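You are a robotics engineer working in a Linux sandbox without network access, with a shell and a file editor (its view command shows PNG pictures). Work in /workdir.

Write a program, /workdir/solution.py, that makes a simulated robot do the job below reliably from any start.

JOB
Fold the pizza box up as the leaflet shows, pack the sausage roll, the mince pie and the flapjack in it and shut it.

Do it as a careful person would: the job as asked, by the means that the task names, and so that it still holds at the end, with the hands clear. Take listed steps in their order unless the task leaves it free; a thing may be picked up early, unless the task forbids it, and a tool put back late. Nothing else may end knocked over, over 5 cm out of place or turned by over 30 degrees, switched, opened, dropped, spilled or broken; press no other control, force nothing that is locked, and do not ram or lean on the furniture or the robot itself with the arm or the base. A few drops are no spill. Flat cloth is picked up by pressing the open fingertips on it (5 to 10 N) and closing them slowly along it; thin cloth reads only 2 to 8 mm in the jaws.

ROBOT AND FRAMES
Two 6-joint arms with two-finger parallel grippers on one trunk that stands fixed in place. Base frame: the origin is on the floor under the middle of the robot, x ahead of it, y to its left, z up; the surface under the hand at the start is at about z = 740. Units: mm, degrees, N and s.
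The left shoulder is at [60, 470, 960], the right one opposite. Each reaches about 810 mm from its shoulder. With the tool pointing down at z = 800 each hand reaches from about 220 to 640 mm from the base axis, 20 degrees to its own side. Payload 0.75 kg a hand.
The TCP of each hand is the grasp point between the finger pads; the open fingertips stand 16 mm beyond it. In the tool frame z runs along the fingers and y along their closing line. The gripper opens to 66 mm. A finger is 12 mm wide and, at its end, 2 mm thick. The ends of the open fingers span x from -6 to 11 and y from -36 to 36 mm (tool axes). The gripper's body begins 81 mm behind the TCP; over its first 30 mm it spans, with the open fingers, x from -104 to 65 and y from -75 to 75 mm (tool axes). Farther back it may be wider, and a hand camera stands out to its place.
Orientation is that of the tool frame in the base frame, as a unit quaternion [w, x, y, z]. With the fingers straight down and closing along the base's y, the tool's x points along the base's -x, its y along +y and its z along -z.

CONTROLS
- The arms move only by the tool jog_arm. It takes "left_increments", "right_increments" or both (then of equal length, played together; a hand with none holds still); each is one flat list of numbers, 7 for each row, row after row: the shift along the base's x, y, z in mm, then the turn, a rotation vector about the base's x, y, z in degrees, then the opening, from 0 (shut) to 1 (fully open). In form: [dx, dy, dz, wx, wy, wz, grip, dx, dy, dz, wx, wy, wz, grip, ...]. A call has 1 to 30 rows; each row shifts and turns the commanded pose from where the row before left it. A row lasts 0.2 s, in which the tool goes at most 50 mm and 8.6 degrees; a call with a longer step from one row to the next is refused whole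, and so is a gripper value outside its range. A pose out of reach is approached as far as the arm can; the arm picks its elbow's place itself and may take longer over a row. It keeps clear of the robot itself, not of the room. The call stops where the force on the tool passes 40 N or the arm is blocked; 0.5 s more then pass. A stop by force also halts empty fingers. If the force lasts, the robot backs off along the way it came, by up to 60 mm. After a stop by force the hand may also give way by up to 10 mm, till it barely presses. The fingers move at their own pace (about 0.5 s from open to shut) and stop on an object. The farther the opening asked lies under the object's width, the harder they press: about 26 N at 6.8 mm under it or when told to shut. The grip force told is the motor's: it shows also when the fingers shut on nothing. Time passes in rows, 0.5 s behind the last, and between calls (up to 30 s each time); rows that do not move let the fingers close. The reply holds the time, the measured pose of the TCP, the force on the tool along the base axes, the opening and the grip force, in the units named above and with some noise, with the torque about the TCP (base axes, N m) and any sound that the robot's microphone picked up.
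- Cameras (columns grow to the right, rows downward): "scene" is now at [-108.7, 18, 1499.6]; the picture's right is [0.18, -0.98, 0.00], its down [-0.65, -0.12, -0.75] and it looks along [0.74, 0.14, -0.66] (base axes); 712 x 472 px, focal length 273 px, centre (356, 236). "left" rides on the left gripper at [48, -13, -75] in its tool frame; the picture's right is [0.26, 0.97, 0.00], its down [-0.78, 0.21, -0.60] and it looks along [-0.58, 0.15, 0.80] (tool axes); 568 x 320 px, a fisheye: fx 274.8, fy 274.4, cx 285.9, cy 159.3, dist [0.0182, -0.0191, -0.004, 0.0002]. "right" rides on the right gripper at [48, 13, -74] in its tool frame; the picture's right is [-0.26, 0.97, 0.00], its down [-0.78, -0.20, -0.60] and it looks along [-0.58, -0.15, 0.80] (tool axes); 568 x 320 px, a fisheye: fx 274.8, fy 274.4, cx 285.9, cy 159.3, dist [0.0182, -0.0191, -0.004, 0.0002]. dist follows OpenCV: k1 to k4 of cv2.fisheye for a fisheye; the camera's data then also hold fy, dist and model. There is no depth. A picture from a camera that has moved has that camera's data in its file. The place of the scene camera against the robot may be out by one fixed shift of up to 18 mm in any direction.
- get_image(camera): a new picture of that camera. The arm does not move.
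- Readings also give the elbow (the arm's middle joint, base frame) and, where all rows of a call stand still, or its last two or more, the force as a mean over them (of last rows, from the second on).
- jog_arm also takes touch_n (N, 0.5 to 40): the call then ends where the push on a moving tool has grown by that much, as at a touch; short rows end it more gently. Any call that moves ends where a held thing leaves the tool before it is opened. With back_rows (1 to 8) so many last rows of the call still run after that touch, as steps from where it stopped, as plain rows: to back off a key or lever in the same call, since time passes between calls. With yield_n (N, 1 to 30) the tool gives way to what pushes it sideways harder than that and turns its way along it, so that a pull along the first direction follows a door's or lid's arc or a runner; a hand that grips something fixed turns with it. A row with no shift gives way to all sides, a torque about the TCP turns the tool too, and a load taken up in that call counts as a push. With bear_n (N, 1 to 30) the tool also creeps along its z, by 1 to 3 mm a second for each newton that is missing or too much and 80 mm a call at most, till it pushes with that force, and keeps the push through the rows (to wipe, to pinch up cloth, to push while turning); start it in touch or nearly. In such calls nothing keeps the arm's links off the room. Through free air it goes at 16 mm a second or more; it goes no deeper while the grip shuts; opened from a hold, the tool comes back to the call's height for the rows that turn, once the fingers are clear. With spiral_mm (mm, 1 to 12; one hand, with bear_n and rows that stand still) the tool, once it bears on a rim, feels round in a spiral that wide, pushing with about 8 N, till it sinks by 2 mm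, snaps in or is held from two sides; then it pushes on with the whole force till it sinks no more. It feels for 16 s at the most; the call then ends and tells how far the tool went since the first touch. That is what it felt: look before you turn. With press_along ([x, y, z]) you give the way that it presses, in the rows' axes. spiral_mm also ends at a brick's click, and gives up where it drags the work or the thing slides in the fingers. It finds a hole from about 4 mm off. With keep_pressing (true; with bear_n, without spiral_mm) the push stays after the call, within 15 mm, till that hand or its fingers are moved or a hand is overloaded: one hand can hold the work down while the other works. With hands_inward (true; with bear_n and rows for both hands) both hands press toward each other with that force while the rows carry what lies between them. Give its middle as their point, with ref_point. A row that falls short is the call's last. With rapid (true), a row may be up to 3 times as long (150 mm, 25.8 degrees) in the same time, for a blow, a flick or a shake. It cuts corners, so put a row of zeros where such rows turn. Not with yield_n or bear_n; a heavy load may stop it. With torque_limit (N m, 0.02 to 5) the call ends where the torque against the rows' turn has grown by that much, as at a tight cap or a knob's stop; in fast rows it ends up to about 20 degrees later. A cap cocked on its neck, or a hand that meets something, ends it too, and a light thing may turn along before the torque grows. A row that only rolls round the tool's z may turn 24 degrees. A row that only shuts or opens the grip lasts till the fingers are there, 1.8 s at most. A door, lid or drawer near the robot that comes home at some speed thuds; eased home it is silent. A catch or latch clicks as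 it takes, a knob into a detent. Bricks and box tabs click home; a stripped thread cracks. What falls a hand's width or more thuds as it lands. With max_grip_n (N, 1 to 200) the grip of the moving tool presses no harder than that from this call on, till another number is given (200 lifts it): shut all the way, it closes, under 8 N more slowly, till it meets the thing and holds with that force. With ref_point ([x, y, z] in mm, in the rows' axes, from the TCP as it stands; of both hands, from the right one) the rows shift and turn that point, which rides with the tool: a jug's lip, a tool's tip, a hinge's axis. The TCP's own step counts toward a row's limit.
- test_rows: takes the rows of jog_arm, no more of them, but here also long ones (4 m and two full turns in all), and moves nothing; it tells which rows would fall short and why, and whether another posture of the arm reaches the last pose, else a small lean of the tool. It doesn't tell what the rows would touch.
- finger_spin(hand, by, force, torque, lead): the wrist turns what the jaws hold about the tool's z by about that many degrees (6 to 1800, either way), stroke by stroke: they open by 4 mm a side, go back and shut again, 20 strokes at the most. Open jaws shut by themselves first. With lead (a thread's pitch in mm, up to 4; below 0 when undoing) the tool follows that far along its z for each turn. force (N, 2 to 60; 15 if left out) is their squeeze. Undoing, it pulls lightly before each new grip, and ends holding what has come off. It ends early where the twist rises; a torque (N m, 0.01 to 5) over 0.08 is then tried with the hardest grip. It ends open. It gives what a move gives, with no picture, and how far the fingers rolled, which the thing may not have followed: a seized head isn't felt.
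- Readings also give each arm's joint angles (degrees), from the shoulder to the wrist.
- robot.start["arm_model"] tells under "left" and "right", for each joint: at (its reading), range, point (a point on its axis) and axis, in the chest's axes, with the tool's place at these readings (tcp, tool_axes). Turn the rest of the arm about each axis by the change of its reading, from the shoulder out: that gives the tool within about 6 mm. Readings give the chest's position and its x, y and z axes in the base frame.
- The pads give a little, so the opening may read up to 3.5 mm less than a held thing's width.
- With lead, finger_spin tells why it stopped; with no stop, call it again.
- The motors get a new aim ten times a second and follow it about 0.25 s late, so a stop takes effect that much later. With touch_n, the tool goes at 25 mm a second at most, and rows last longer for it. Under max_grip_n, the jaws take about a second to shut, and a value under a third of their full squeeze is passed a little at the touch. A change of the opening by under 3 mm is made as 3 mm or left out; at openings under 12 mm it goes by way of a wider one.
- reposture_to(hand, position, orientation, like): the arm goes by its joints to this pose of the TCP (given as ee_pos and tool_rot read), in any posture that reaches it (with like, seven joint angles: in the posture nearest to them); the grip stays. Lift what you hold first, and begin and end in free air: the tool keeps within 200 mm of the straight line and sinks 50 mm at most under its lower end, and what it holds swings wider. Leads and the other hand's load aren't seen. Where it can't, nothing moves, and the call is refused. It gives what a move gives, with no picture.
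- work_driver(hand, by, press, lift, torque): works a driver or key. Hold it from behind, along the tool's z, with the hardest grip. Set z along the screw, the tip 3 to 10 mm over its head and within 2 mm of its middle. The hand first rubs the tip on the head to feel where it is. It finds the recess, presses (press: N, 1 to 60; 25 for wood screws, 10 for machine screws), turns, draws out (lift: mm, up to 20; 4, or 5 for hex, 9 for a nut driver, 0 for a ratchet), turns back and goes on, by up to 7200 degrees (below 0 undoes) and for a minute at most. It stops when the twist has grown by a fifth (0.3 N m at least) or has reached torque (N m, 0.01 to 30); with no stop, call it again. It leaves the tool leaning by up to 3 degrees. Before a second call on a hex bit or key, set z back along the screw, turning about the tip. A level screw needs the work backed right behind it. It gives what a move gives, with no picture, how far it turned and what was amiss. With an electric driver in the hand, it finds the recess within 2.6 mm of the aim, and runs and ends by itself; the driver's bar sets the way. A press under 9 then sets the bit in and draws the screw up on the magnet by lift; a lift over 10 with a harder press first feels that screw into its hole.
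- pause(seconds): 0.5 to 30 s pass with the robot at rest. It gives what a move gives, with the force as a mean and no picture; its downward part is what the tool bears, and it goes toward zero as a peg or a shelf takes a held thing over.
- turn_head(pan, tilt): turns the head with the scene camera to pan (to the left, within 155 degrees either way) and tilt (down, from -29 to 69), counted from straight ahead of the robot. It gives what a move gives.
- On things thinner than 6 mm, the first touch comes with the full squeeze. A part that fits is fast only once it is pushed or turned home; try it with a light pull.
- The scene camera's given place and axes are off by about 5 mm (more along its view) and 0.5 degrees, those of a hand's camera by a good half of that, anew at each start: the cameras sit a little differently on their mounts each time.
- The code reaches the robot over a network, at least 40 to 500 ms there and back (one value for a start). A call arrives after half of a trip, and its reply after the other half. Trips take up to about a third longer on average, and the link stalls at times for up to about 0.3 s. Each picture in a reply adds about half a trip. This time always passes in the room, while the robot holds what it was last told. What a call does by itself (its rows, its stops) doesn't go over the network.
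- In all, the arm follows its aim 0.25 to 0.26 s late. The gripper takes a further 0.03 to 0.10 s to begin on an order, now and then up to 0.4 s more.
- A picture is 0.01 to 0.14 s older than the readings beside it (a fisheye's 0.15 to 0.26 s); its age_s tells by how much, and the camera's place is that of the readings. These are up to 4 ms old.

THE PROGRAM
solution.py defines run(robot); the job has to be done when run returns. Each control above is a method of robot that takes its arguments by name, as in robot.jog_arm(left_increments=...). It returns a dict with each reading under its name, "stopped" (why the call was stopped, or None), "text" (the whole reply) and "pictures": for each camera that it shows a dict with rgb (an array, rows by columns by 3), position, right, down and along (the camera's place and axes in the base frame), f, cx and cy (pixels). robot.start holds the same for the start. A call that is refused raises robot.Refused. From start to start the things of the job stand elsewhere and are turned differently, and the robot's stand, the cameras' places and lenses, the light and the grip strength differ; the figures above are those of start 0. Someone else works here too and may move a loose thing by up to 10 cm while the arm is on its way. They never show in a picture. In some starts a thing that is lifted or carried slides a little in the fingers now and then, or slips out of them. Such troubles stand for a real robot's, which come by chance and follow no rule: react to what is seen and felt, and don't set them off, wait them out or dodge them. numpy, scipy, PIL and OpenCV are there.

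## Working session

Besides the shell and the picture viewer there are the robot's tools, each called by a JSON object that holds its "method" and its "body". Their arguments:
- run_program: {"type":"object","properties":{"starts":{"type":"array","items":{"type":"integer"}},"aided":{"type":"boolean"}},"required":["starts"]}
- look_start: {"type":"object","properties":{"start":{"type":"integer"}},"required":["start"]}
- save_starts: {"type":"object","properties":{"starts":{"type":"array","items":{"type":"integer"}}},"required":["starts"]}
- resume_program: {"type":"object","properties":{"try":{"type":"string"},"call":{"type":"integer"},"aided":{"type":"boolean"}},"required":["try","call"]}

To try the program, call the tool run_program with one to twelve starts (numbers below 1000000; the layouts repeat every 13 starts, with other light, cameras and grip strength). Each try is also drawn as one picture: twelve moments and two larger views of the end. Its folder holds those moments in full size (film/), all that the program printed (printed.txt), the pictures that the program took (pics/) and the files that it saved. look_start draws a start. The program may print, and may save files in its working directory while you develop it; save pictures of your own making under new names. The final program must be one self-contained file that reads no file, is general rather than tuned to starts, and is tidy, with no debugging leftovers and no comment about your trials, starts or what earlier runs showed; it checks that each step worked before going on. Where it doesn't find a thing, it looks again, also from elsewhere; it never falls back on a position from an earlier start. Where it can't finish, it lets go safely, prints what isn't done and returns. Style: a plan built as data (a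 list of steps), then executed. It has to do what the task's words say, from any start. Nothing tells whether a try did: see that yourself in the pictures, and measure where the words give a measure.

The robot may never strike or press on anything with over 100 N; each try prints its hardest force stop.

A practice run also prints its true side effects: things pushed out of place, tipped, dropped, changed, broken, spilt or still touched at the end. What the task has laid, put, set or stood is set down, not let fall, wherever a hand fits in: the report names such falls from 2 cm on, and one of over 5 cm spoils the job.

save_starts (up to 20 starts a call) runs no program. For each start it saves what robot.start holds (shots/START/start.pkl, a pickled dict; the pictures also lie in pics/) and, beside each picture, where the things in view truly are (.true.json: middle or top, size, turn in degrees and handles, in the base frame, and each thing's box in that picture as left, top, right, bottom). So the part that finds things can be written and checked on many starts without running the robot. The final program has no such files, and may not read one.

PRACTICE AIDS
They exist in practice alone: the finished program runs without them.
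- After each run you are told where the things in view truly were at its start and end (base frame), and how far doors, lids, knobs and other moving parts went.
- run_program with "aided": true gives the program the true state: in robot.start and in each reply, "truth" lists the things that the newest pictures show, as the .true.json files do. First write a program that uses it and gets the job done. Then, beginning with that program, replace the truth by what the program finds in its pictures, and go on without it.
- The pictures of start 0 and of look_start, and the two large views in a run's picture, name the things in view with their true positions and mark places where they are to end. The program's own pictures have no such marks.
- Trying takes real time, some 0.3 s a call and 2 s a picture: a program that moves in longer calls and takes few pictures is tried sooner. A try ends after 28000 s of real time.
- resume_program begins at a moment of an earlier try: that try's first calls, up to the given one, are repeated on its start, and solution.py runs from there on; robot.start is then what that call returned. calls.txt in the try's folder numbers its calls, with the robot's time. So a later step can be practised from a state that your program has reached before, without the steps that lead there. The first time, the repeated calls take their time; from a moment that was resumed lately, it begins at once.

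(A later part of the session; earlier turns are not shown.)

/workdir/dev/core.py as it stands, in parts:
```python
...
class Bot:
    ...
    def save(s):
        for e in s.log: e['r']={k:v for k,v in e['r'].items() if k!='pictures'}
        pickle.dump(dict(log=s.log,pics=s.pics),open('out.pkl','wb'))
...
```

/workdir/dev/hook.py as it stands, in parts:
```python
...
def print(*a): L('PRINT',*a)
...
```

{"method": "run_program", "body": {"starts": [26,27,28,29,30,31,32,33,34,35,36,38]}}

```text
start 26: the program ran to its end; ended at 1476 s after 657 calls; force stops 0; side effects: none; picture: runs/070_start26/film.png
truly, at the start (base frame, mm): pizza box middle [434.0, -53.0, 742.0], turned 168.0 degrees; sausage roll middle [470.0, 212.0, 759.0], turned -8.0 degrees; pizza box inside top [434.0, -55.0, 743.0], turned 168.0 degrees; mince pie middle [487.0, 295.0, 759.0], turned -12.0 degrees; flapjack middle [505.0, 378.0, 757.0], turned -17.0 degrees; slate board middle [487.0, 295.0, 744.0], turned -12.0 degrees; pizza box right front ear middle [356.0, 79.0, 742.0], turned to -0.0 degrees (shut 90.0, open 0.0); pizza box inner wall middle [468.0, 104.0, 742.0], turned to 0.0 degrees (shut 90.0, open 0.0); pizza box right back ear middle [310.0, -137.0, 742.0], turned to -0.0 degrees (shut 90.0, open 0.0); pizza box right side middle [332.0, -31.0, 742.0], turned to -0.0 degrees (shut 90.0, open 0.0); pizza box wall top middle [463.0, 79.0, 742.0], turned to 0.0 degrees (shut 90.0, open 0.0); pizza box front wall middle [458.0, 54.0, 742.0], turned to -0.0 degrees (shut 90.0, open 0.0); pizza box back wall middle [411.0, -160.0, 742.0], turned to -0.0 degrees (shut 90.0, open 0.0); pizza box right lid wing middle [296.0, -244.0, 741.0],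 turned to 0.0 degrees (shut 90.0, open 0.0); pizza box lid middle [389.0, -261.0, 741.0], turned to 0.0 degrees (shut 90.0, open 0.0); pizza box left front ear middle [560.0, 34.0, 742.0], turned to -0.0 degrees (shut 90.0, open 0.0)
truly, at the end (base frame, mm): pizza box wall top middle [396.0, 67.0, 787.0], turned to 80.5 degrees (shut 90.0, open 0.0); pizza box front wall middle [397.0, 70.0, 764.0], turned to 89.4 degrees (shut 90.0, open 0.0); pizza box inner wall middle [395.0, 63.0, 765.0], turned to 98.4 degrees (shut 90.0, open 0.0); slate board middle [487.0, 295.0, 744.0], turned -12.0 degrees; pizza box back wall middle [352.0, -97.0, 764.0], turned to 90.7 degrees (shut 90.0, open 0.0); pizza box lid middle [373.0, -18.0, 783.0], turned to 92.0 degrees (shut 90.0, open 0.0); pizza box right lid wing middle [299.0, 4.0, 765.0], turned to 87.6 degrees (shut 90.0, open 0.0); pizza box right side middle [296.0, 7.0, 764.0], turned to 89.6 degrees (shut 90.0, open 0.0); pizza box left side middle [453.0, -35.0, 764.0], turned to 89.7 degrees (shut 90.0, open 0.0)
truly, parts that move: pizza box right front ear turns from 90 (shut) to 0 (open) degrees: -0 at the start, -51.4 to 156.3 on the way, 89.6 at the end; pizza box inner wall turns from 90 (shut) to 0 (open) degrees: 0 at the start, 0 to 109.6 on the way, 98.4 at the end; pizza box right back ear turns from 90 (shut) to 0 (open) degrees: -0 at the start, -51.4 to 157.2 on the way, 94.1 at the end; pizza box right side turns from 90 (shut) to 0 (open) degrees: -0 at the start, -0 to 152.3 on the way, 89.6 at the end; pizza box wall top turns from 90 (shut) to 0 (open) degrees: 0 at the start, 0 to 97.9 on the way, 80.5 at the end; pizza box front wall turns from 90 (shut) to 0 (open) degrees: -0 at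 the start, -0 to 90.7 on the way, 89.4 at the end; pizza box back wall turns from 90 (shut) to 0 (open) degrees: -0 at the start, -1.7 to 91 on the way, 90.7 at the end; pizza box right lid wing turns from 90 (shut) to 0 (open) degrees: 0 at the start, 0 to 87.9 on the way, 87.6 at the end
The box is folded, packed and shut.

start 27: the program ran to its end; ended at 1362 s after 598 calls; force stops 0; side effects: none; picture: runs/070_start27/film.png
truly, at the start (base frame, mm): pizza box middle [425.0, -111.0, 742.0], turned 171.0 degrees; sausage roll middle [477.0, 233.0, 759.0], turned 33.0 degrees; pizza box inside top [425.0, -113.0, 743.0], turned 171.0 degrees; mince pie middle [436.0, 308.0, 759.0], turned 29.0 degrees; flapjack middle [395.0, 382.0, 757.0], turned 24.0 degrees; pizza box right front ear middle [340.0, 16.0, 742.0], turned to 0.0 degrees (shut 90.0, open 0.0); pizza box right side middle [322.0, -95.0, 742.0], turned to -0.0 degrees (shut 90.0, open 0.0); pizza box front wall middle [443.0, -4.0, 742.0], turned to -0.0 degrees (shut 90.0, open 0.0); pizza box wall top middle [447.0, 22.0, 742.0], turned to 0.0 degrees (shut 90.0, open 0.0); pizza box inner wall middle [451.0, 47.0, 742.0], turned to 0.0 degrees (shut 90.0, open 0.0); pizza box right back ear middle [305.0, -202.0, 742.0], turned to -0.0 degrees (shut 90.0, open 0.0); pizza box left front ear middle [546.0, -18.0, 742.0], turned to 0.0 degrees (shut 90.0, open 0.0); pizza box left side middle [528.0, -128.0, 742.0], turned to -0.0 degrees (shut 90.0, open 0.0); pizza box back wall middle [408.0, -219.0, 742.0], turned to -0.0 degrees (shut 90.0, open 0.0); slate board middle [436.0, 308.0, 744.0], turned 29.0 degrees; pizza box left back ear middle [510.0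, -235.0, 742.0], turned to -0.0 degrees (shut 90.0, open 0.0)
truly, at the end (base frame, mm): pizza box wall top middle [387.0, 68.0, 787.0], turned to 82.4 degrees (shut 90.0, open 0.0); pizza box front wall middle [387.0, 71.0, 764.0], turned to 89.4 degrees (shut 90.0, open 0.0); pizza box inner wall middle [386.0, 64.0, 765.0], turned to 96.6 degrees (shut 90.0, open 0.0); slate board middle [436.0, 308.0, 744.0], turned 29.0 degrees; pizza box back wall middle [355.0, -99.0, 764.0], turned to 90.6 degrees (shut 90.0, open 0.0); pizza box lid middle [370.0, -19.0, 783.0], turned to 92.1 degrees (shut 90.0, open 0.0); pizza box right lid wing middle [294.0, -2.0, 765.0], turned to 87.6 degrees (shut 90.0, open 0.0); pizza box right side middle [291.0, 1.0, 764.0], turned to 89.5 degrees (shut 90.0, open 0.0); pizza box left side middle [451.0, -29.0, 764.0], turned to 89.7 degrees (shut 90.0, open 0.0)
truly, parts that move: pizza box right front ear turns from 90 (shut) to 0 (open) degrees: 0 at the start, -46.8 to 156.4 on the way, 89.6 at the end; pizza box right side turns from 90 (shut) to 0 (open) degrees: -0 at the start, -0 to 151 on the way, 89.5 at the end; pizza box front wall turns from 90 (shut) to 0 (open) degrees: -0 at the start, -0 to 90.7 on the way, 89.4 at the end; pizza box wall top turns from 90 (shut) to 0 (open) degrees: 0 at the start, 0 to 97.9 on the way, 82.4 at the end; pizza box inner wall turns from 90 (shut) to 0 (open) degrees: 0 at the start, 0 to 109.7 on the way, 96.6 at the end; pizza box right back ear turns from 90 (shut) to 0 (open) degrees: -0 at the start, -46.7 to 154 on the way, 91.5 at the end; pizza box left front ear turns from 90 (shut) to 0 (open) degrees: 0 at the start, -17 to 142.5 on the way, 89.6 at the end;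 pizza box left side turns from 90 (shut) to 0 (open) degrees: -0 at the start, -0 to 142.1 on the way, 89.7 at the end
The box is folded, packed and shut.

start 28: the program ran to its end; ended at 1515 s after 726 calls; force stops 1, the hardest at 56 N; side effects: none; picture: runs/070_start28/film.png
truly, at the start (base frame, mm): pizza box middle [429.0, -110.0, 742.0], turned -159.0 degrees; sausage roll middle [474.0, 226.0, 759.0], turned -10.0 degrees; pizza box inside top [430.0, -112.0, 743.0], turned -159.0 degrees; mince pie middle [495.0, 308.0, 759.0], turned -14.0 degrees; flapjack middle [516.0, 391.0, 757.0], turned -19.0 degrees; pizza box right front ear middle [292.0, -42.0, 742.0], turned to 0.0 degrees (shut 90.0, open 0.0); pizza box front wall middle [391.0, -8.0, 742.0], turned to -0.0 degrees (shut 90.0, open 0.0); pizza box wall top middle [381.0, 16.0, 742.0], turned to 0.0 degrees (shut 90.0, open 0.0); pizza box right side middle [331.0, -147.0, 742.0], turned to -0.0 degrees (shut 90.0, open 0.0); pizza box inner wall middle [373.0, 40.0, 742.0], turned to 0.0 degrees (shut 90.0, open 0.0); slate board middle [495.0, 308.0, 744.0], turned -14.0 degrees; pizza box left front ear middle [487.0, 31.0, 742.0], turned to 0.0 degrees (shut 90.0, open 0.0); pizza box right back ear middle [370.0, -248.0, 742.0], turned to -0.0 degrees (shut 90.0, open 0.0); pizza box left side middle [526.0, -74.0, 742.0], turned to -0.0 degrees (shut 90.0, open 0.0); pizza box back wall middle [467.0, -212.0, 742.0], turned to -0.0 degrees (shut 90.0, open 0.0); pizza box left back ear middle [564.0, -175.0, 742.0], turned to -0.0 degrees (shut 90.0, open 0.0)
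truly, at the end (base frame, mm): pizza box wall top middle [391.0, 66.0, 787.0], turned to 81.1 degrees (shut 90.0, open 0.0); pizza box front wall middle [392.0, 69.0, 764.0], turned to 89.4 degrees (shut 90.0, open 0.0); pizza box inner wall middle [390.0, 62.0, 765.0], turned to 97.9 degrees (shut 90.0, open 0.0); pizza box back wall middle [347.0, -98.0, 764.0], turned to 90.6 degrees (shut 90.0, open 0.0); slate board middle [495.0, 308.0, 744.0], turned -14.0 degrees; pizza box lid middle [368.0, -19.0, 783.0], turned to 92.1 degrees (shut 90.0, open 0.0); pizza box right side middle [290.0, 6.0, 764.0], turned to 89.4 degrees (shut 90.0, open 0.0); pizza box right lid wing middle [293.0, 3.0, 765.0], turned to 87.6 degrees (shut 90.0, open 0.0); pizza box left side middle [448.0, -36.0, 764.0], turned to 89.5 degrees (shut 90.0, open 0.0)
truly, parts that move: pizza box right front ear turns from 90 (shut) to 0 (open) degrees: 0 at the start, -42.1 to 154 on the way, 89.6 at the end; pizza box front wall turns from 90 (shut) to 0 (open) degrees: -0 at the start, -0 to 90.5 on the way, 89.4 at the end; pizza box wall top turns from 90 (shut) to 0 (open) degrees: 0 at the start, 0 to 98 on the way, 81.1 at the end; pizza box right side turns from 90 (shut) to 0 (open) degrees: -0 at the start, -0 to 149.8 on the way, 89.4 at the end; pizza box inner wall turns from 90 (shut) to 0 (open) degrees: 0 at the start, 0 to 108.6 on the way, 97.9 at the end; pizza box left front ear turns from 90 (shut) to 0 (open) degrees: 0 at the start, -27.9 to 145.1 on the way, 89.6 at the end; pizza box right back ear turns from 90 (shut) to 0 (open) degrees: -0 at the start, -42.1 to 150 on the way, 89.1 at the end; pizza box left side turns from 90 (shut) to 0 (open) degrees: -0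 at the start, -0 to 146.4 on the way, 89.5 at the end
start the front wall's crease: stopped in row 13 (right hand): the force on the tool passed its limit at 56 N (the readings are from after the stop); the commanded pose is now the measured one
The box is folded, packed and shut.

start 29: the program ran to its end; ended at 1246 s after 630 calls; force stops 0; side effects: none; picture: runs/070_start29/film.png
truly, at the start (base frame, mm): pizza box middle [439.0, -10.0, 742.0], turned 174.0 degrees; sausage roll middle [294.0, 258.0, 759.0], turned -70.0 degrees; pizza box inside top [439.0, -12.0, 743.0], turned 174.0 degrees; mince pie middle [376.0, 281.0, 759.0], turned -74.0 degrees; flapjack middle [457.0, 305.0, 757.0], turned -79.0 degrees; pizza box right side middle [335.0, 0.0, 742.0], turned to -0.0 degrees (shut 90.0, open 0.0); pizza box right back ear middle [324.0, -108.0, 742.0], turned to -0.0 degrees (shut 90.0, open 0.0); pizza box right front ear middle [347.0, 111.0, 742.0], turned to 0.0 degrees (shut 90.0, open 0.0); pizza box back wall middle [428.0, -119.0, 742.0], turned to -0.0 degrees (shut 90.0, open 0.0); pizza box front wall middle [450.0, 98.0, 742.0], turned to -0.0 degrees (shut 90.0, open 0.0); pizza box right lid wing middle [323.0, -216.0, 741.0], turned to 0.0 degrees (shut 90.0, open 0.0); pizza box wall top middle [453.0, 124.0, 742.0], turned to 0.0 degrees (shut 90.0, open 0.0); pizza box inner wall middle [456.0, 149.0, 742.0], turned to 0.0 degrees (shut 90.0, open 0.0); pizza box lid middle [417.0, -223.0, 741.0], turned to 0.0 degrees (shut 90.0, open 0.0); pizza box left side middle [543.0, -21.0, 742.0], turned to -0.0 degrees (shut 90.0, open 0.0); pizza box left back ear middle [531.0, -129.0, 742.0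], turned to -0.0 degrees (shut 90.0, open 0.0)
truly, at the end (base frame, mm): pizza box inside top [359.0, -20.0, 743.0], turned 166.0 degrees; pizza box wall top middle [379.0, 63.0, 787.0], turned to 80.8 degrees (shut 90.0, open 0.0); pizza box front wall middle [380.0, 66.0, 764.0], turned to 89.4 degrees (shut 90.0, open 0.0); pizza box inner wall middle [378.0, 59.0, 765.0], turned to 98.1 degrees (shut 90.0, open 0.0); slate board middle [376.0, 281.0, 744.0], turned -74.0 degrees; pizza box back wall middle [339.0, -102.0, 764.0], turned to 90.7 degrees (shut 90.0, open 0.0); pizza box lid middle [358.0, -22.0, 783.0], turned to 92.0 degrees (shut 90.0, open 0.0); pizza box right lid wing middle [283.0, -2.0, 765.0], turned to 87.6 degrees (shut 90.0, open 0.0); pizza box right side middle [280.0, 1.0, 764.0], turned to 89.7 degrees (shut 90.0, open 0.0); pizza box left side middle [438.0, -38.0, 764.0], turned to 89.7 degrees (shut 90.0, open 0.0)
truly, parts that move: pizza box right side turns from 90 (shut) to 0 (open) degrees: -0 at the start, -0 to 150.1 on the way, 89.7 at the end; pizza box right back ear turns from 90 (shut) to 0 (open) degrees: -0 at the start, -43.2 to 163.2 on the way, 97.2 at the end; pizza box right front ear turns from 90 (shut) to 0 (open) degrees: 0 at the start, -43.2 to 154.6 on the way, 89.6 at the end; pizza box back wall turns from 90 (shut) to 0 (open) degrees: -0 at the start, -1.6 to 90.8 on the way, 90.7 at the end; pizza box front wall turns from 90 (shut) to 0 (open) degrees: -0 at the start, -0 to 90.6 on the way, 89.4 at the end; pizza box right lid wing turns from 90 (shut) to 0 (open) degrees: 0 at the start, 0 to 87.8 on the way, 87.6 at the end; pizza box wall top turns from 90 (shut) to 0 (open) degrees: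 0 at the start, 0 to 97.4 on the way, 80.8 at the end; pizza box inner wall turns from 90 (shut) to 0 (open) degrees: 0 at the start, 0 to 109.5 on the way, 98.1 at the end
The box is folded, packed and shut.

start 30: the program ran to its end; ended at 1380 s after 665 calls; force stops 1, the hardest at 40 N; side effects: none; picture: runs/070_start30/film.png
truly, at the start (base frame, mm): pizza box middle [397.0, -61.0, 742.0], turned 180.0 degrees; sausage roll middle [317.0, 378.0, 759.0], turned -167.0 degrees; pizza box inside top [397.0, -63.0, 743.0], turned 180.0 degrees; mince pie middle [330.0, 294.0, 759.0], turned -171.0 degrees; flapjack middle [343.0, 210.0, 757.0], turned -176.0 degrees; pizza box right side middle [293.0, -61.0, 742.0], turned to -0.0 degrees (shut 90.0, open 0.0); pizza box right front ear middle [294.0, 51.0, 742.0], turned to 0.0 degrees (shut 90.0, open 0.0); pizza box front wall middle [398.0, 48.0, 742.0], turned to -0.0 degrees (shut 90.0, open 0.0); pizza box wall top middle [398.0, 74.0, 742.0], turned to 0.0 degrees (shut 90.0, open 0.0); pizza box inner wall middle [398.0, 99.0, 742.0], turned to 0.0 degrees (shut 90.0, open 0.0); pizza box right back ear middle [293.0, -169.0, 742.0], turned to -0.0 degrees (shut 90.0, open 0.0); pizza box back wall middle [397.0, -171.0, 742.0], turned to -0.0 degrees (shut 90.0, open 0.0); pizza box left side middle [502.0, -62.0, 742.0], turned to -0.0 degrees (shut 90.0, open 0.0); pizza box left front ear middle [502.0, 50.0, 742.0], turned to 0.0 degrees (shut 90.0, open 0.0); slate board middle [330.0, 294.0, 744.0], turned -171.0 degrees; pizza box left back ear middle [501.0, -171.0, 742.0], turned to -0.0 degrees (shut 90.0, open 0.0)
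truly, at the end (base frame, mm): pizza box wall top middle [393.0, 65.0, 787.0], turned to 81.3 degrees (shut 90.0, open 0.0); pizza box front wall middle [394.0, 68.0, 764.0], turned to 89.4 degrees (shut 90.0, open 0.0); pizza box inner wall middle [392.0, 61.0, 765.0], turned to 97.7 degrees (shut 90.0, open 0.0); slate board middle [330.0, 294.0, 744.0], turned -171.0 degrees; pizza box back wall middle [349.0, -99.0, 764.0], turned to 90.6 degrees (shut 90.0, open 0.0); pizza box lid middle [370.0, -20.0, 783.0], turned to 92.1 degrees (shut 90.0, open 0.0); pizza box right side middle [292.0, 5.0, 764.0], turned to 89.5 degrees (shut 90.0, open 0.0); pizza box right lid wing middle [296.0, 2.0, 765.0], turned to 87.6 degrees (shut 90.0, open 0.0); pizza box left side middle [450.0, -37.0, 764.0], turned to 89.7 degrees (shut 90.0, open 0.0)
truly, parts that move: pizza box right side turns from 90 (shut) to 0 (open) degrees: -0 at the start, -0 to 152.8 on the way, 89.5 at the end; pizza box right front ear turns from 90 (shut) to 0 (open) degrees: 0 at the start, -53.3 to 153.4 on the way, 89.6 at the end; pizza box front wall turns from 90 (shut) to 0 (open) degrees: -0 at the start, -0 to 90.6 on the way, 89.4 at the end; pizza box wall top turns from 90 (shut) to 0 (open) degrees: 0 at the start, 0 to 97.5 on the way, 81.3 at the end; pizza box inner wall turns from 90 (shut) to 0 (open) degrees: 0 at the start, 0 to 109.1 on the way, 97.7 at the end; pizza box right back ear turns from 90 (shut) to 0 (open) degrees: -0 at the start, -53.2 to 154 on the way, 92.4 at the end; pizza box back wall turns from 90 (shut) to 0 (open) degrees: -0 at the start, -1.7 to 90.7 on the way, 90.6 at the end; pizza box left side turns from 90 (shut) to 0 (open) degrees: -0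 at the start, -0 to 146.7 on the way, 89.7 at the end
prise the near side up: stopped in row 7 (right hand): the force on the tool passed its limit at 40 N (the readings are from after the stop); the commanded pose is now the measured one
The box is folded, packed and shut.

start 31: the program ran to its end; ended at 1264 s after 597 calls; force stops 0; side effects: none; picture: runs/070_start31/film.png
truly, at the start (base frame, mm): pizza box middle [440.0, 51.0, 742.0], turned -172.0 degrees; sausage roll middle [279.0, 337.0, 759.0], turned -79.0 degrees; pizza box inside top [441.0, 49.0, 743.0], turned -172.0 degrees; mince pie middle [364.0, 347.0, 759.0], turned -83.0 degrees; flapjack middle [448.0, 358.0, 757.0], turned -88.0 degrees; pizza box right side middle [337.0, 35.0, 742.0], turned to -0.0 degrees (shut 90.0, open 0.0); pizza box right front ear middle [321.0, 146.0, 742.0], turned to -0.0 degrees (shut 90.0, open 0.0); pizza box right back ear middle [353.0, -72.0, 742.0], turned to -0.0 degrees (shut 90.0, open 0.0); pizza box front wall middle [424.0, 159.0, 742.0], turned to -0.0 degrees (shut 90.0, open 0.0); pizza box wall top middle [421.0, 184.0, 742.0], turned to 0.0 degrees (shut 90.0, open 0.0); pizza box inner wall middle [417.0, 209.0, 742.0], turned to 0.0 degrees (shut 90.0, open 0.0); pizza box back wall middle [456.0, -58.0, 742.0], turned to -0.0 degrees (shut 90.0, open 0.0); pizza box right lid wing middle [379.0, -177.0, 741.0], turned to 0.0 degrees (shut 90.0, open 0.0); pizza box left side middle [543.0, 66.0, 742.0], turned to -0.0 degrees (shut 90.0, open 0.0); pizza box left front ear middle [527.0, 176.0, 742.0], turned to -0.0 degrees (shut 90.0, open 0.0); pizza box lid middle [471.0, -160.0, 741.0], turned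 to 0.0 degrees (shut 90.0, open 0.0)
truly, at the end (base frame, mm): pizza box inside top [359.0, -15.0, 743.0], turned 167.0 degrees; pizza box wall top middle [379.0, 68.0, 787.0], turned to 83.6 degrees (shut 90.0, open 0.0); pizza box front wall middle [380.0, 71.0, 764.0], turned to 89.4 degrees (shut 90.0, open 0.0); pizza box inner wall middle [378.0, 64.0, 765.0], turned to 95.4 degrees (shut 90.0, open 0.0); pizza box back wall middle [339.0, -97.0, 764.0], turned to 90.7 degrees (shut 90.0, open 0.0); pizza box lid middle [358.0, -18.0, 783.0], turned to 91.9 degrees (shut 90.0, open 0.0); slate board middle [364.0, 347.0, 744.0], turned -83.0 degrees; pizza box right side middle [280.0, 6.0, 764.0], turned to 89.8 degrees (shut 90.0, open 0.0); pizza box right lid wing middle [283.0, 2.0, 765.0], turned to 87.6 degrees (shut 90.0, open 0.0); pizza box left side middle [439.0, -32.0, 764.0], turned to 89.6 degrees (shut 90.0, open 0.0)
truly, parts that move: pizza box right side turns from 90 (shut) to 0 (open) degrees: -0 at the start, -0 to 149.8 on the way, 89.8 at the end; pizza box right front ear turns from 90 (shut) to 0 (open) degrees: -0 at the start, -42 to 155 on the way, 89.6 at the end; pizza box right back ear turns from 90 (shut) to 0 (open) degrees: -0 at the start, -42 to 165 on the way, 98.4 at the end; pizza box front wall turns from 90 (shut) to 0 (open) degrees: -0 at the start, -0 to 90.6 on the way, 89.4 at the end; pizza box wall top turns from 90 (shut) to 0 (open) degrees: 0 at the start, 0 to 97.9 on the way, 83.6 at the end; pizza box inner wall turns from 90 (shut) to 0 (open) degrees: 0 at the start, 0 to 101.8 on the way, 95.4 at the end; pizza box back wall turns from 90 (shut) to 0 (open) degrees: -0 at the start, -1.7 to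 90.8 on the way, 90.7 at the end; pizza box right lid wing turns from 90 (shut) to 0 (open) degrees: 0 at the start, 0 to 87.6 on the way, 87.6 at the end
The box is folded, packed and shut.

start 32: the program ran to its end; ended at 1321 s after 647 calls; force stops 0; side effects: none; picture: runs/070_start32/film.png
truly, at the start (base frame, mm): pizza box middle [453.0, -45.0, 742.0], turned -166.0 degrees; sausage roll middle [341.0, 336.0, 759.0], turned -112.0 degrees; pizza box inside top [453.0, -47.0, 743.0], turned -166.0 degrees; mince pie middle [417.0, 298.0, 759.0], turned -116.0 degrees; flapjack middle [493.0, 260.0, 757.0], turned -121.0 degrees; pizza box right front ear middle [326.0, 39.0, 742.0], turned to 0.0 degrees (shut 90.0, open 0.0); pizza box right side middle [352.0, -70.0, 742.0], turned to -0.0 degrees (shut 90.0, open 0.0); pizza box front wall middle [427.0, 61.0, 742.0], turned to -0.0 degrees (shut 90.0, open 0.0); pizza box wall top middle [421.0, 86.0, 742.0], turned to 0.0 degrees (shut 90.0, open 0.0); pizza box inner wall middle [415.0, 111.0, 742.0], turned to 0.0 degrees (shut 90.0, open 0.0); pizza box right back ear middle [377.0, -175.0, 742.0], turned to -0.0 degrees (shut 90.0, open 0.0); slate board middle [417.0, 298.0, 744.0], turned -116.0 degrees; pizza box left front ear middle [528.0, 88.0, 742.0], turned to 0.0 degrees (shut 90.0, open 0.0); pizza box back wall middle [478.0, -152.0, 742.0], turned to -0.0 degrees (shut 90.0, open 0.0); pizza box left side middle [554.0, -21.0, 742.0], turned to -0.0 degrees (shut 90.0, open 0.0); pizza box left back ear middle [579.0, -127.0, 742.0], turned to -0.0 degrees (shut 90.0, open 0.0)
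truly, at the end (base frame, mm): pizza box inside top [357.0, -22.0, 743.0], turned 165.0 degrees; pizza box wall top middle [379.0, 61.0, 787.0], turned to 81.6 degrees (shut 90.0, open 0.0); pizza box front wall middle [380.0, 64.0, 764.0], turned to 89.4 degrees (shut 90.0, open 0.0); pizza box inner wall middle [378.0, 57.0, 765.0], turned to 97.4 degrees (shut 90.0, open 0.0); slate board middle [417.0, 298.0, 744.0], turned -116.0 degrees; pizza box back wall middle [335.0, -103.0, 764.0], turned to 90.5 degrees (shut 90.0, open 0.0); pizza box lid middle [356.0, -24.0, 783.0], turned to 92.2 degrees (shut 90.0, open 0.0); pizza box right side middle [279.0, 1.0, 764.0], turned to 89.4 degrees (shut 90.0, open 0.0); pizza box right lid wing middle [282.0, -2.0, 765.0], turned to 87.6 degrees (shut 90.0, open 0.0); pizza box left side middle [436.0, -41.0, 764.0], turned to 89.4 degrees (shut 90.0, open 0.0)
truly, parts that move: pizza box right front ear turns from 90 (shut) to 0 (open) degrees: 0 at the start, -29.3 to 153.2 on the way, 89.6 at the end; pizza box right side turns from 90 (shut) to 0 (open) degrees: -0 at the start, -0 to 146.9 on the way, 89.4 at the end; pizza box front wall turns from 90 (shut) to 0 (open) degrees: -0 at the start, -0 to 90.6 on the way, 89.4 at the end; pizza box wall top turns from 90 (shut) to 0 (open) degrees: 0 at the start, 0 to 97.2 on the way, 81.6 at the end; pizza box inner wall turns from 90 (shut) to 0 (open) degrees: 0 at the start, 0 to 107.6 on the way, 97.4 at the end; pizza box right back ear turns from 90 (shut) to 0 (open) degrees: -0 at the start, -29.3 to 152.3 on the way, 90.6 at the end; pizza box left front ear turns from 90 (shut) to 0 (open) degrees: 0 at the start, -16.1 to 145.6 on the way, 89.6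 at the end; pizza box back wall turns from 90 (shut) to 0 (open) degrees: -0 at the start, -1.7 to 90.6 on the way, 90.5 at the end
The box is folded, packed and shut.

start 33: the program ran to its end; ended at 1197 s after 643 calls; force stops 0; side effects: none; picture: runs/070_start33/film.png
truly, at the start (base frame, mm): pizza box middle [468.0, -74.0, 742.0], turned -173.0 degrees; sausage roll middle [401.0, 244.0, 759.0], turned -16.0 degrees; pizza box inside top [468.0, -76.0, 743.0], turned -173.0 degrees; mince pie middle [431.0, 324.0, 759.0], turned -20.0 degrees; flapjack middle [460.0, 404.0, 757.0], turned -25.0 degrees; slate board middle [431.0, 324.0, 744.0], turned -20.0 degrees; pizza box right front ear middle [351.0, 24.0, 742.0], turned to -0.0 degrees (shut 90.0, open 0.0); pizza box right side middle [365.0, -87.0, 742.0], turned to -0.0 degrees (shut 90.0, open 0.0); pizza box front wall middle [454.0, 35.0, 742.0], turned to -0.0 degrees (shut 90.0, open 0.0); pizza box wall top middle [451.0, 60.0, 742.0], turned to 0.0 degrees (shut 90.0, open 0.0); pizza box inner wall middle [448.0, 86.0, 742.0], turned to 0.0 degrees (shut 90.0, open 0.0); pizza box right back ear middle [378.0, -195.0, 742.0], turned to -0.0 degrees (shut 90.0, open 0.0); pizza box back wall middle [482.0, -182.0, 742.0], turned to -0.0 degrees (shut 90.0, open 0.0); pizza box left front ear middle [557.0, 50.0, 742.0], turned to -0.0 degrees (shut 90.0, open 0.0); pizza box left side middle [571.0, -61.0, 742.0], turned to -0.0 degrees (shut 90.0, open 0.0); pizza box right lid wing middle [401.0, -300.0, 741.0], turned to 0.0 degrees (shut 90.0, open 0.0)
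truly, at the end (base frame, mm): pizza box wall top middle [381.0, 74.0, 787.0], turned to 83.4 degrees (shut 90.0, open 0.0); pizza box front wall middle [382.0, 77.0, 764.0], turned to 89.4 degrees (shut 90.0, open 0.0); pizza box inner wall middle [380.0, 71.0, 765.0], turned to 95.6 degrees (shut 90.0, open 0.0); slate board middle [431.0, 324.0, 744.0], turned -20.0 degrees; pizza box back wall middle [341.0, -91.0, 764.0], turned to 90.5 degrees (shut 90.0, open 0.0); pizza box lid middle [360.0, -11.0, 783.0], turned to 92.0 degrees (shut 90.0, open 0.0); pizza box right side middle [282.0, 12.0, 764.0], turned to 89.7 degrees (shut 90.0, open 0.0); pizza box right lid wing middle [285.0, 9.0, 766.0], turned to 87.6 degrees (shut 90.0, open 0.0); pizza box left side middle [441.0, -26.0, 764.0], turned to 89.4 degrees (shut 90.0, open 0.0)
truly, parts that move: pizza box right front ear turns from 90 (shut) to 0 (open) degrees: -0 at the start, -24.9 to 149.4 on the way, 89.6 at the end; pizza box right side turns from 90 (shut) to 0 (open) degrees: -0 at the start, -0 to 144.9 on the way, 89.7 at the end; pizza box front wall turns from 90 (shut) to 0 (open) degrees: -0 at the start, -0 to 90.4 on the way, 89.4 at the end; pizza box wall top turns from 90 (shut) to 0 (open) degrees: 0 at the start, 0 to 97.2 on the way, 83.4 at the end; pizza box inner wall turns from 90 (shut) to 0 (open) degrees: 0 at the start, 0 to 99.7 on the way, 95.6 at the end; pizza box right back ear turns from 90 (shut) to 0 (open) degrees: -0 at the start, -24.8 to 162.8 on the way, 97 at the end; pizza box back wall turns from 90 (shut) to 0 (open) degrees: -0 at the start, -1.8 to 90.6 on the way, 90.5 at the end; pizza box left front ear turns from 90 (shut) to 0 (open) degrees: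 -0 at the start, -24.9 to 146.5 on the way, 89.6 at the end
fold the near side: a pose is out of reach
fold the near side: a pose is out of reach
The box is folded, packed and shut.

start 34: the program ran to its end; ended at 1169 s after 584 calls; force stops 0; side effects: none; picture: runs/070_start34/film.png
truly, at the start (base frame, mm): pizza box middle [351.0, 0.0, 742.0], turned -171.0 degrees; sausage roll middle [274.0, 274.0, 759.0], turned -73.0 degrees; pizza box inside top [351.0, -1.0, 743.0], turned -171.0 degrees; mince pie middle [357.0, 294.0, 759.0], turned -77.0 degrees; flapjack middle [440.0, 313.0, 757.0], turned -82.0 degrees; pizza box right side middle [248.0, -15.0, 742.0], turned to -0.0 degrees (shut 90.0, open 0.0); pizza box right front ear middle [231.0, 95.0, 742.0], turned to 0.0 degrees (shut 90.0, open 0.0); pizza box front wall middle [335.0, 108.0, 742.0], turned to -0.0 degrees (shut 90.0, open 0.0); slate board middle [357.0, 294.0, 744.0], turned -77.0 degrees; pizza box wall top middle [331.0, 134.0, 742.0], turned to 0.0 degrees (shut 90.0, open 0.0); pizza box right back ear middle [264.0, -123.0, 742.0], turned to -0.0 degrees (shut 90.0, open 0.0); pizza box back wall middle [367.0, -108.0, 742.0], turned to -0.0 degrees (shut 90.0, open 0.0); pizza box inner wall middle [327.0, 159.0, 742.0], turned to 0.0 degrees (shut 90.0, open 0.0); pizza box left side middle [454.0, 16.0, 742.0], turned to -0.0 degrees (shut 90.0, open 0.0); pizza box left front ear middle [437.0, 126.0, 742.0], turned to 0.0 degrees (shut 90.0, open 0.0); pizza box left back ear middle [470.0, -92.0, 742.0], turned to -0.0 degrees (shut 90.0, open 0.0)
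truly, at the end (base frame, mm): pizza box wall top middle [391.0, 65.0, 787.0], turned to 82.2 degrees (shut 90.0, open 0.0); pizza box front wall middle [392.0, 68.0, 764.0], turned to 89.4 degrees (shut 90.0, open 0.0); pizza box inner wall middle [390.0, 61.0, 765.0], turned to 96.8 degrees (shut 90.0, open 0.0); slate board middle [357.0, 294.0, 744.0], turned -77.0 degrees; pizza box back wall middle [349.0, -100.0, 764.0], turned to 90.4 degrees (shut 90.0, open 0.0); pizza box lid middle [370.0, -20.0, 783.0], turned to 92.1 degrees (shut 90.0, open 0.0); pizza box right side middle [292.0, 4.0, 764.0], turned to 89.6 degrees (shut 90.0, open 0.0); pizza box right lid wing middle [295.0, 1.0, 766.0], turned to 87.6 degrees (shut 90.0, open 0.0); pizza box left side middle [450.0, -36.0, 764.0], turned to 89.4 degrees (shut 90.0, open 0.0)
truly, parts that move: pizza box right side turns from 90 (shut) to 0 (open) degrees: -0 at the start, -0 to 149 on the way, 89.6 at the end; pizza box right front ear turns from 90 (shut) to 0 (open) degrees: 0 at the start, -39 to 154.7 on the way, 89.6 at the end; pizza box front wall turns from 90 (shut) to 0 (open) degrees: -0 at the start, -0 to 90.6 on the way, 89.4 at the end; pizza box wall top turns from 90 (shut) to 0 (open) degrees: 0 at the start, 0 to 97.9 on the way, 82.2 at the end; pizza box right back ear turns from 90 (shut) to 0 (open) degrees: -0 at the start, -38.9 to 159.8 on the way, 95.3 at the end; pizza box back wall turns from 90 (shut) to 0 (open) degrees: -0 at the start, -1.7 to 90.6 on the way, 90.4 at the end; pizza box inner wall turns from 90 (shut) to 0 (open) degrees: 0 at the start, 0 to 103.7 on the way, 96.8 at the end; pizza box left side turns from 90 (shut) to 0 (open) degrees: -0 at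 the start, -0 to 146.4 on the way, 89.4 at the end
The box is folded, packed and shut.

start 35: the program ran to its end; ended at 1371 s after 663 calls; force stops 0; side effects: none; picture: runs/070_start35/film.png
truly, at the start (base frame, mm): pizza box middle [412.0, -22.0, 742.0], turned 172.0 degrees; sausage roll middle [339.0, 256.0, 759.0], turned -85.0 degrees; pizza box inside top [412.0, -24.0, 743.0], turned 172.0 degrees; mince pie middle [424.0, 258.0, 759.0], turned -89.0 degrees; flapjack middle [509.0, 260.0, 757.0], turned -94.0 degrees; pizza box right side middle [309.0, -8.0, 742.0], turned to -0.0 degrees (shut 90.0, open 0.0); slate board middle [424.0, 258.0, 744.0], turned -89.0 degrees; pizza box right back ear middle [295.0, -115.0, 742.0], turned to -0.0 degrees (shut 90.0, open 0.0); pizza box right front ear middle [325.0, 103.0, 742.0], turned to -0.0 degrees (shut 90.0, open 0.0); pizza box front wall middle [428.0, 86.0, 742.0], turned to -0.0 degrees (shut 90.0, open 0.0); pizza box back wall middle [397.0, -130.0, 742.0], turned to -0.0 degrees (shut 90.0, open 0.0); pizza box wall top middle [431.0, 112.0, 742.0], turned to 0.0 degrees (shut 90.0, open 0.0); pizza box left side middle [516.0, -37.0, 742.0], turned to -0.0 degrees (shut 90.0, open 0.0); pizza box inner wall middle [435.0, 137.0, 742.0], turned to 0.0 degrees (shut 90.0, open 0.0); pizza box left back ear middle [500.0, -144.0, 742.0], turned to -0.0 degrees (shut 90.0, open 0.0); pizza box left front ear middle [531.0, 74.0, 742.0], turned to -0.0 degrees (shut 90.0, open 0.0)
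truly, at the end (base frame, mm): pizza box inside top [349.0, -21.0, 743.0], turned 166.0 degrees; pizza box wall top middle [369.0, 62.0, 787.0], turned to 81.0 degrees (shut 90.0, open 0.0); pizza box front wall middle [370.0, 65.0, 764.0], turned to 89.4 degrees (shut 90.0, open 0.0); pizza box inner wall middle [368.0, 58.0, 765.0], turned to 98.0 degrees (shut 90.0, open 0.0); slate board middle [424.0, 258.0, 744.0], turned -89.0 degrees; pizza box back wall middle [329.0, -103.0, 764.0], turned to 90.8 degrees (shut 90.0, open 0.0); pizza box lid middle [348.0, -24.0, 783.0], turned to 91.9 degrees (shut 90.0, open 0.0); pizza box right lid wing middle [273.0, -3.0, 765.0], turned to 87.6 degrees (shut 90.0, open 0.0); pizza box right side middle [270.0, 0.0, 764.0], turned to 89.9 degrees (shut 90.0, open 0.0); pizza box left side middle [429.0, -39.0, 764.0], turned to 89.7 degrees (shut 90.0, open 0.0)
truly, parts that move: pizza box right side turns from 90 (shut) to 0 (open) degrees: -0 at the start, -0 to 154.8 on the way, 89.9 at the end; pizza box right back ear turns from 90 (shut) to 0 (open) degrees: -0 at the start, -59.7 to 168.5 on the way, 100.5 at the end; pizza box right front ear turns from 90 (shut) to 0 (open) degrees: -0 at the start, -59.8 to 159.1 on the way, 89.6 at the end; pizza box front wall turns from 90 (shut) to 0 (open) degrees: -0 at the start, -0 to 90.7 on the way, 89.4 at the end; pizza box back wall turns from 90 (shut) to 0 (open) degrees: -0 at the start, -1.7 to 90.8 on the way, 90.8 at the end; pizza box wall top turns from 90 (shut) to 0 (open) degrees: 0 at the start, 0 to 97.7 on the way, 81 at the end; pizza box left side turns from 90 (shut) to 0 (open) degrees: -0 at the start, -0 to 147.3 on the way, 89.7 at the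 end; pizza box inner wall turns from 90 (shut) to 0 (open) degrees: 0 at the start, 0 to 109.2 on the way, 98 at the end
The box is folded, packed and shut.

start 36: the program ran to its end; ended at 1495 s after 709 calls; force stops 0; side effects: none; picture: runs/070_start36/film.png
truly, at the start (base frame, mm): pizza box middle [432.0, -56.0, 742.0], turned -175.0 degrees; sausage roll middle [356.0, 329.0, 759.0], turned -109.0 degrees; pizza box inside top [432.0, -58.0, 743.0], turned -175.0 degrees; mince pie middle [435.0, 296.0, 759.0], turned -113.0 degrees; flapjack middle [513.0, 263.0, 757.0], turned -118.0 degrees; pizza box right front ear middle [319.0, 46.0, 742.0], turned to 0.0 degrees (shut 90.0, open 0.0); pizza box right side middle [328.0, -65.0, 742.0], turned to -0.0 degrees (shut 90.0, open 0.0); slate board middle [435.0, 296.0, 744.0], turned -113.0 degrees; pizza box front wall middle [423.0, 52.0, 742.0], turned to -0.0 degrees (shut 90.0, open 0.0); pizza box wall top middle [420.0, 78.0, 742.0], turned to 0.0 degrees (shut 90.0, open 0.0); pizza box inner wall middle [418.0, 104.0, 742.0], turned to 0.0 degrees (shut 90.0, open 0.0); pizza box right back ear middle [338.0, -174.0, 742.0], turned to -0.0 degrees (shut 90.0, open 0.0); pizza box back wall middle [441.0, -165.0, 742.0], turned to -0.0 degrees (shut 90.0, open 0.0); pizza box left front ear middle [526.0, 64.0, 742.0], turned to 0.0 degrees (shut 90.0, open 0.0); pizza box left side middle [536.0, -47.0, 742.0], turned to -0.0 degrees (shut 90.0, open 0.0); pizza box right lid wing middle [357.0, -280.0, 741.0], turned to 0.0 degrees (shut 90.0, open 0.0)
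truly, at the end (base frame, mm): pizza box inside top [360.0, -16.0, 743.0], turned 169.0 degrees; pizza box wall top middle [377.0, 67.0, 787.0], turned to 83.1 degrees (shut 90.0, open 0.0); pizza box front wall middle [377.0, 70.0, 764.0], turned to 89.4 degrees (shut 90.0, open 0.0); pizza box inner wall middle [376.0, 63.0, 765.0], turned to 95.9 degrees (shut 90.0, open 0.0); slate board middle [435.0, 296.0, 744.0], turned -113.0 degrees; pizza box back wall middle [343.0, -99.0, 764.0], turned to 90.6 degrees (shut 90.0, open 0.0); pizza box lid middle [359.0, -19.0, 783.0], turned to 92.1 degrees (shut 90.0, open 0.0); pizza box right side middle [280.0, 1.0, 764.0], turned to 89.6 degrees (shut 90.0, open 0.0); pizza box right lid wing middle [284.0, -2.0, 765.0], turned to 87.6 degrees (shut 90.0, open 0.0); pizza box left side middle [440.0, -31.0, 764.0], turned to 89.6 degrees (shut 90.0, open 0.0)
truly, parts that move: pizza box right front ear turns from 90 (shut) to 0 (open) degrees: 0 at the start, -43.5 to 155.3 on the way, 89.6 at the end; pizza box right side turns from 90 (shut) to 0 (open) degrees: -0 at the start, -0 to 150.1 on the way, 89.6 at the end; pizza box front wall turns from 90 (shut) to 0 (open) degrees: -0 at the start, -0 to 90.6 on the way, 89.4 at the end; pizza box wall top turns from 90 (shut) to 0 (open) degrees: 0 at the start, 0 to 97.8 on the way, 83.1 at the end; pizza box inner wall turns from 90 (shut) to 0 (open) degrees: 0 at the start, 0 to 109.1 on the way, 95.9 at the end; pizza box right back ear turns from 90 (shut) to 0 (open) degrees: -0 at the start, -43.4 to 156.8 on the way, 94.1 at the end; pizza box back wall turns from 90 (shut) to 0 (open) degrees: -0 at the start, -1.6 to 90.7 on the way, 90.6 at the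 end; pizza box left front ear turns from 90 (shut) to 0 (open) degrees: 0 at the start, -34.3 to 148.2 on the way, 89.6 at the end
The box is folded, packed and shut.

start 38: the program ran to its end; ended at 1438 s after 771 calls; force stops 0; side effects: none; picture: runs/070_start38/film.png
truly, at the start (base frame, mm): pizza box middle [407.0, -197.0, 742.0], turned 128.0 degrees; sausage roll middle [546.0, 7.0, 759.0], turned -20.0 degrees; pizza box inside top [405.0, -198.0, 743.0], turned 128.0 degrees; mince pie middle [581.0, 84.0, 759.0], turned -24.0 degrees; flapjack middle [616.0, 162.0, 757.0], turned -29.0 degrees; pizza box right side middle [343.0, -114.0, 742.0], turned to -0.0 degrees (shut 90.0, open 0.0); pizza box right back ear middle [257.0, -181.0, 742.0], turned to -0.0 degrees (shut 90.0, open 0.0); pizza box back wall middle [320.0, -263.0, 742.0], turned to -0.0 degrees (shut 90.0, open 0.0); pizza box right front ear middle [431.0, -46.0, 742.0], turned to -0.0 degrees (shut 90.0, open 0.0); pizza box front wall middle [493.0, -130.0, 742.0], turned to -0.0 degrees (shut 90.0, open 0.0); pizza box wall top middle [514.0, -114.0, 742.0], turned to 0.0 degrees (shut 90.0, open 0.0); pizza box right lid wing middle [178.0, -254.0, 741.0], turned to 0.0 degrees (shut 90.0, open 0.0); pizza box left side middle [470.0, -279.0, 742.0], turned to -0.0 degrees (shut 90.0, open 0.0); slate board middle [581.0, 84.0, 744.0], turned -24.0 degrees; pizza box lid middle [238.0, -327.0, 741.0], turned to 0.0 degrees (shut 90.0, open 0.0); pizza box inner wall middle [534.0, -99.0, 742.0], turned to 0.0 degrees (shut 90.0, open 0.0)
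truly, at the end (base frame, mm): pizza box wall top middle [384.0, 70.0, 787.0], turned to 81.6 degrees (shut 90.0, open 0.0); pizza box front wall middle [385.0, 73.0, 764.0], turned to 89.4 degrees (shut 90.0, open 0.0); pizza box inner wall middle [383.0, 66.0, 765.0], turned to 97.4 degrees (shut 90.0, open 0.0); pizza box back wall middle [351.0, -97.0, 764.0], turned to 90.7 degrees (shut 90.0, open 0.0); pizza box lid middle [367.0, -17.0, 783.0], turned to 92.0 degrees (shut 90.0, open 0.0); pizza box right lid wing middle [291.0, 1.0, 765.0], turned to 87.6 degrees (shut 90.0, open 0.0); pizza box right side middle [288.0, 4.0, 764.0], turned to 89.7 degrees (shut 90.0, open 0.0); pizza box left side middle [448.0, -28.0, 764.0], turned to 89.6 degrees (shut 90.0, open 0.0); slate board middle [595.0, 95.0, 744.0], turned -24.0 degrees
truly, parts that move: pizza box right side turns from 90 (shut) to 0 (open) degrees: -0 at the start, -0 to 145.7 on the way, 89.7 at the end; pizza box right back ear turns from 90 (shut) to 0 (open) degrees: -0 at the start, -27.1 to 161 on the way, 95.7 at the end; pizza box back wall turns from 90 (shut) to 0 (open) degrees: -0 at the start, -1.8 to 90.8 on the way, 90.7 at the end; pizza box right front ear turns from 90 (shut) to 0 (open) degrees: -0 at the start, -27.1 to 147.2 on the way, 89.6 at the end; pizza box front wall turns from 90 (shut) to 0 (open) degrees: -0 at the start, -0 to 90.2 on the way, 89.4 at the end; pizza box wall top turns from 90 (shut) to 0 (open) degrees: 0 at the start, 0 to 97.5 on the way, 81.6 at the end; pizza box right lid wing turns from 90 (shut) to 0 (open) degrees: 0 at the start, 0 to 89.9 on the way, 87.6 at the end; pizza box left side turns from 90 (shut) to 0 (open) degrees: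 -0 at the start, -0 to 147.7 on the way, 89.6 at the end
The box is folded, packed and shut.
```

```bash
cd /workdir; ls runs/070_start28 runs/070_start28/film; head -c 600 runs/070_start28/calls.txt; echo; grep -n -i "stop" runs/070_start28/calls.txt | cut -c1-300| head; grep -n -i "stop" runs/070_start30/calls.txt | cut -c1-300| head
```

```text
runs/070_start28:
calls.txt
film
film.png
pics
printed.txt
solution.py

runs/070_start28/film:
00_0s.png
01_86s.png
02_158s.png
03_364s.png
04_587s.png
05_809s.png
06_986s.png
07_1170s.png
08_1295s.png
09_1362s.png
10_1439s.png
11_1515s.png
1 1.8 s reposture_to
2 3.0 s jog_arm
3 5.5 s reposture_to
4 6.7 s jog_arm
5 8.2 s turn_head
6 9.5 s pause
7 9.7 s get_image
8 14.6 s reposture_to
9 16.2 s reposture_to
10 17.6 s pause
11 17.8 s get_image
12 18.1 s get_image
13 20.3 s reposture_to
14 21.9 s reposture_to
15 23.2 s pause
16 23.4 s get_image
17 23.8 s get_image
18 25.3 s reposture_to
19 26.9 s reposture_to
20 28.2 s pause
21 28.5 s get_image
22 28.8 s get_image
23 30.7 s reposture_to
24 32.7 s reposture_to
25 34.0 s pause
26 34.2 s get_image
27 34.6 s get_image
28 36.8 s reposture_to
29 39.4 s reposture_to
30 40.7 s pause
31 41.0 
```

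View /workdir/runs/070_start28/film.png

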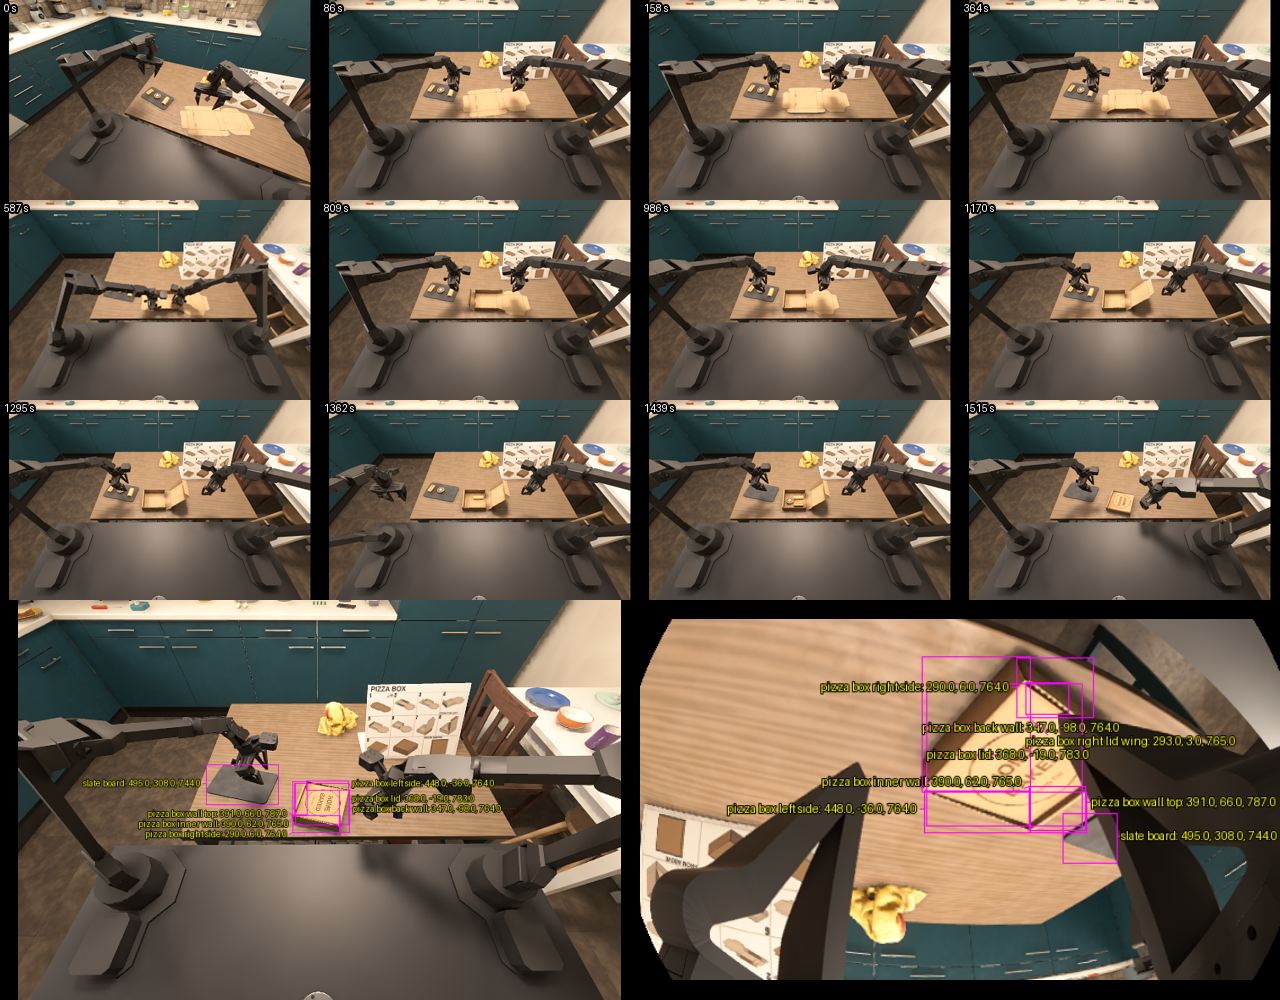

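```bash
cd /workdir; awk '$2>560 && $2<660' runs/070_start28/calls.txt | tr '\n' ';'; echo; ls runs/070_start28/pics | wc -l; ls runs/070_start28/pics | tail -8; python - <<'E'
from PIL import Image
im=Image.open('/workdir/runs/070_start28/film/04_587s.png');print(im.size)
w,h=im.size
im.crop((int(w*.3),int(h*.3),int(w*.75),int(h*.68))).resize((1280,720),Image.LANCZOS).save('/workdir/pics/m.png')
E
```

```text
301 587.5 s pause;302 593.2 s jog_arm;303 595.3 s jog_arm;304 596.6 s reposture_to;305 597.9 s jog_arm;306 599.6 s reposture_to;307 601.2 s jog_arm;308 602.5 s pause;309 602.7 s get_image;310 603.1 s get_image;311 603.4 s get_image;312 606.2 s reposture_to;313 607.6 s jog_arm;314 609.9 s jog_arm;315 611.5 s reposture_to;316 613.0 s jog_arm;317 618.2 s jog_arm;318 648.9 s pause;319 654.9 s jog_arm;320 656.8 s jog_arm;321 658.3 s reposture_to;322 659.4 s jog_arm;
286
760_scene.json
760_scene.png
769_left.json
769_left.png
770_right.json
770_right.png
771_scene.json
771_scene.png
(640, 400)
```

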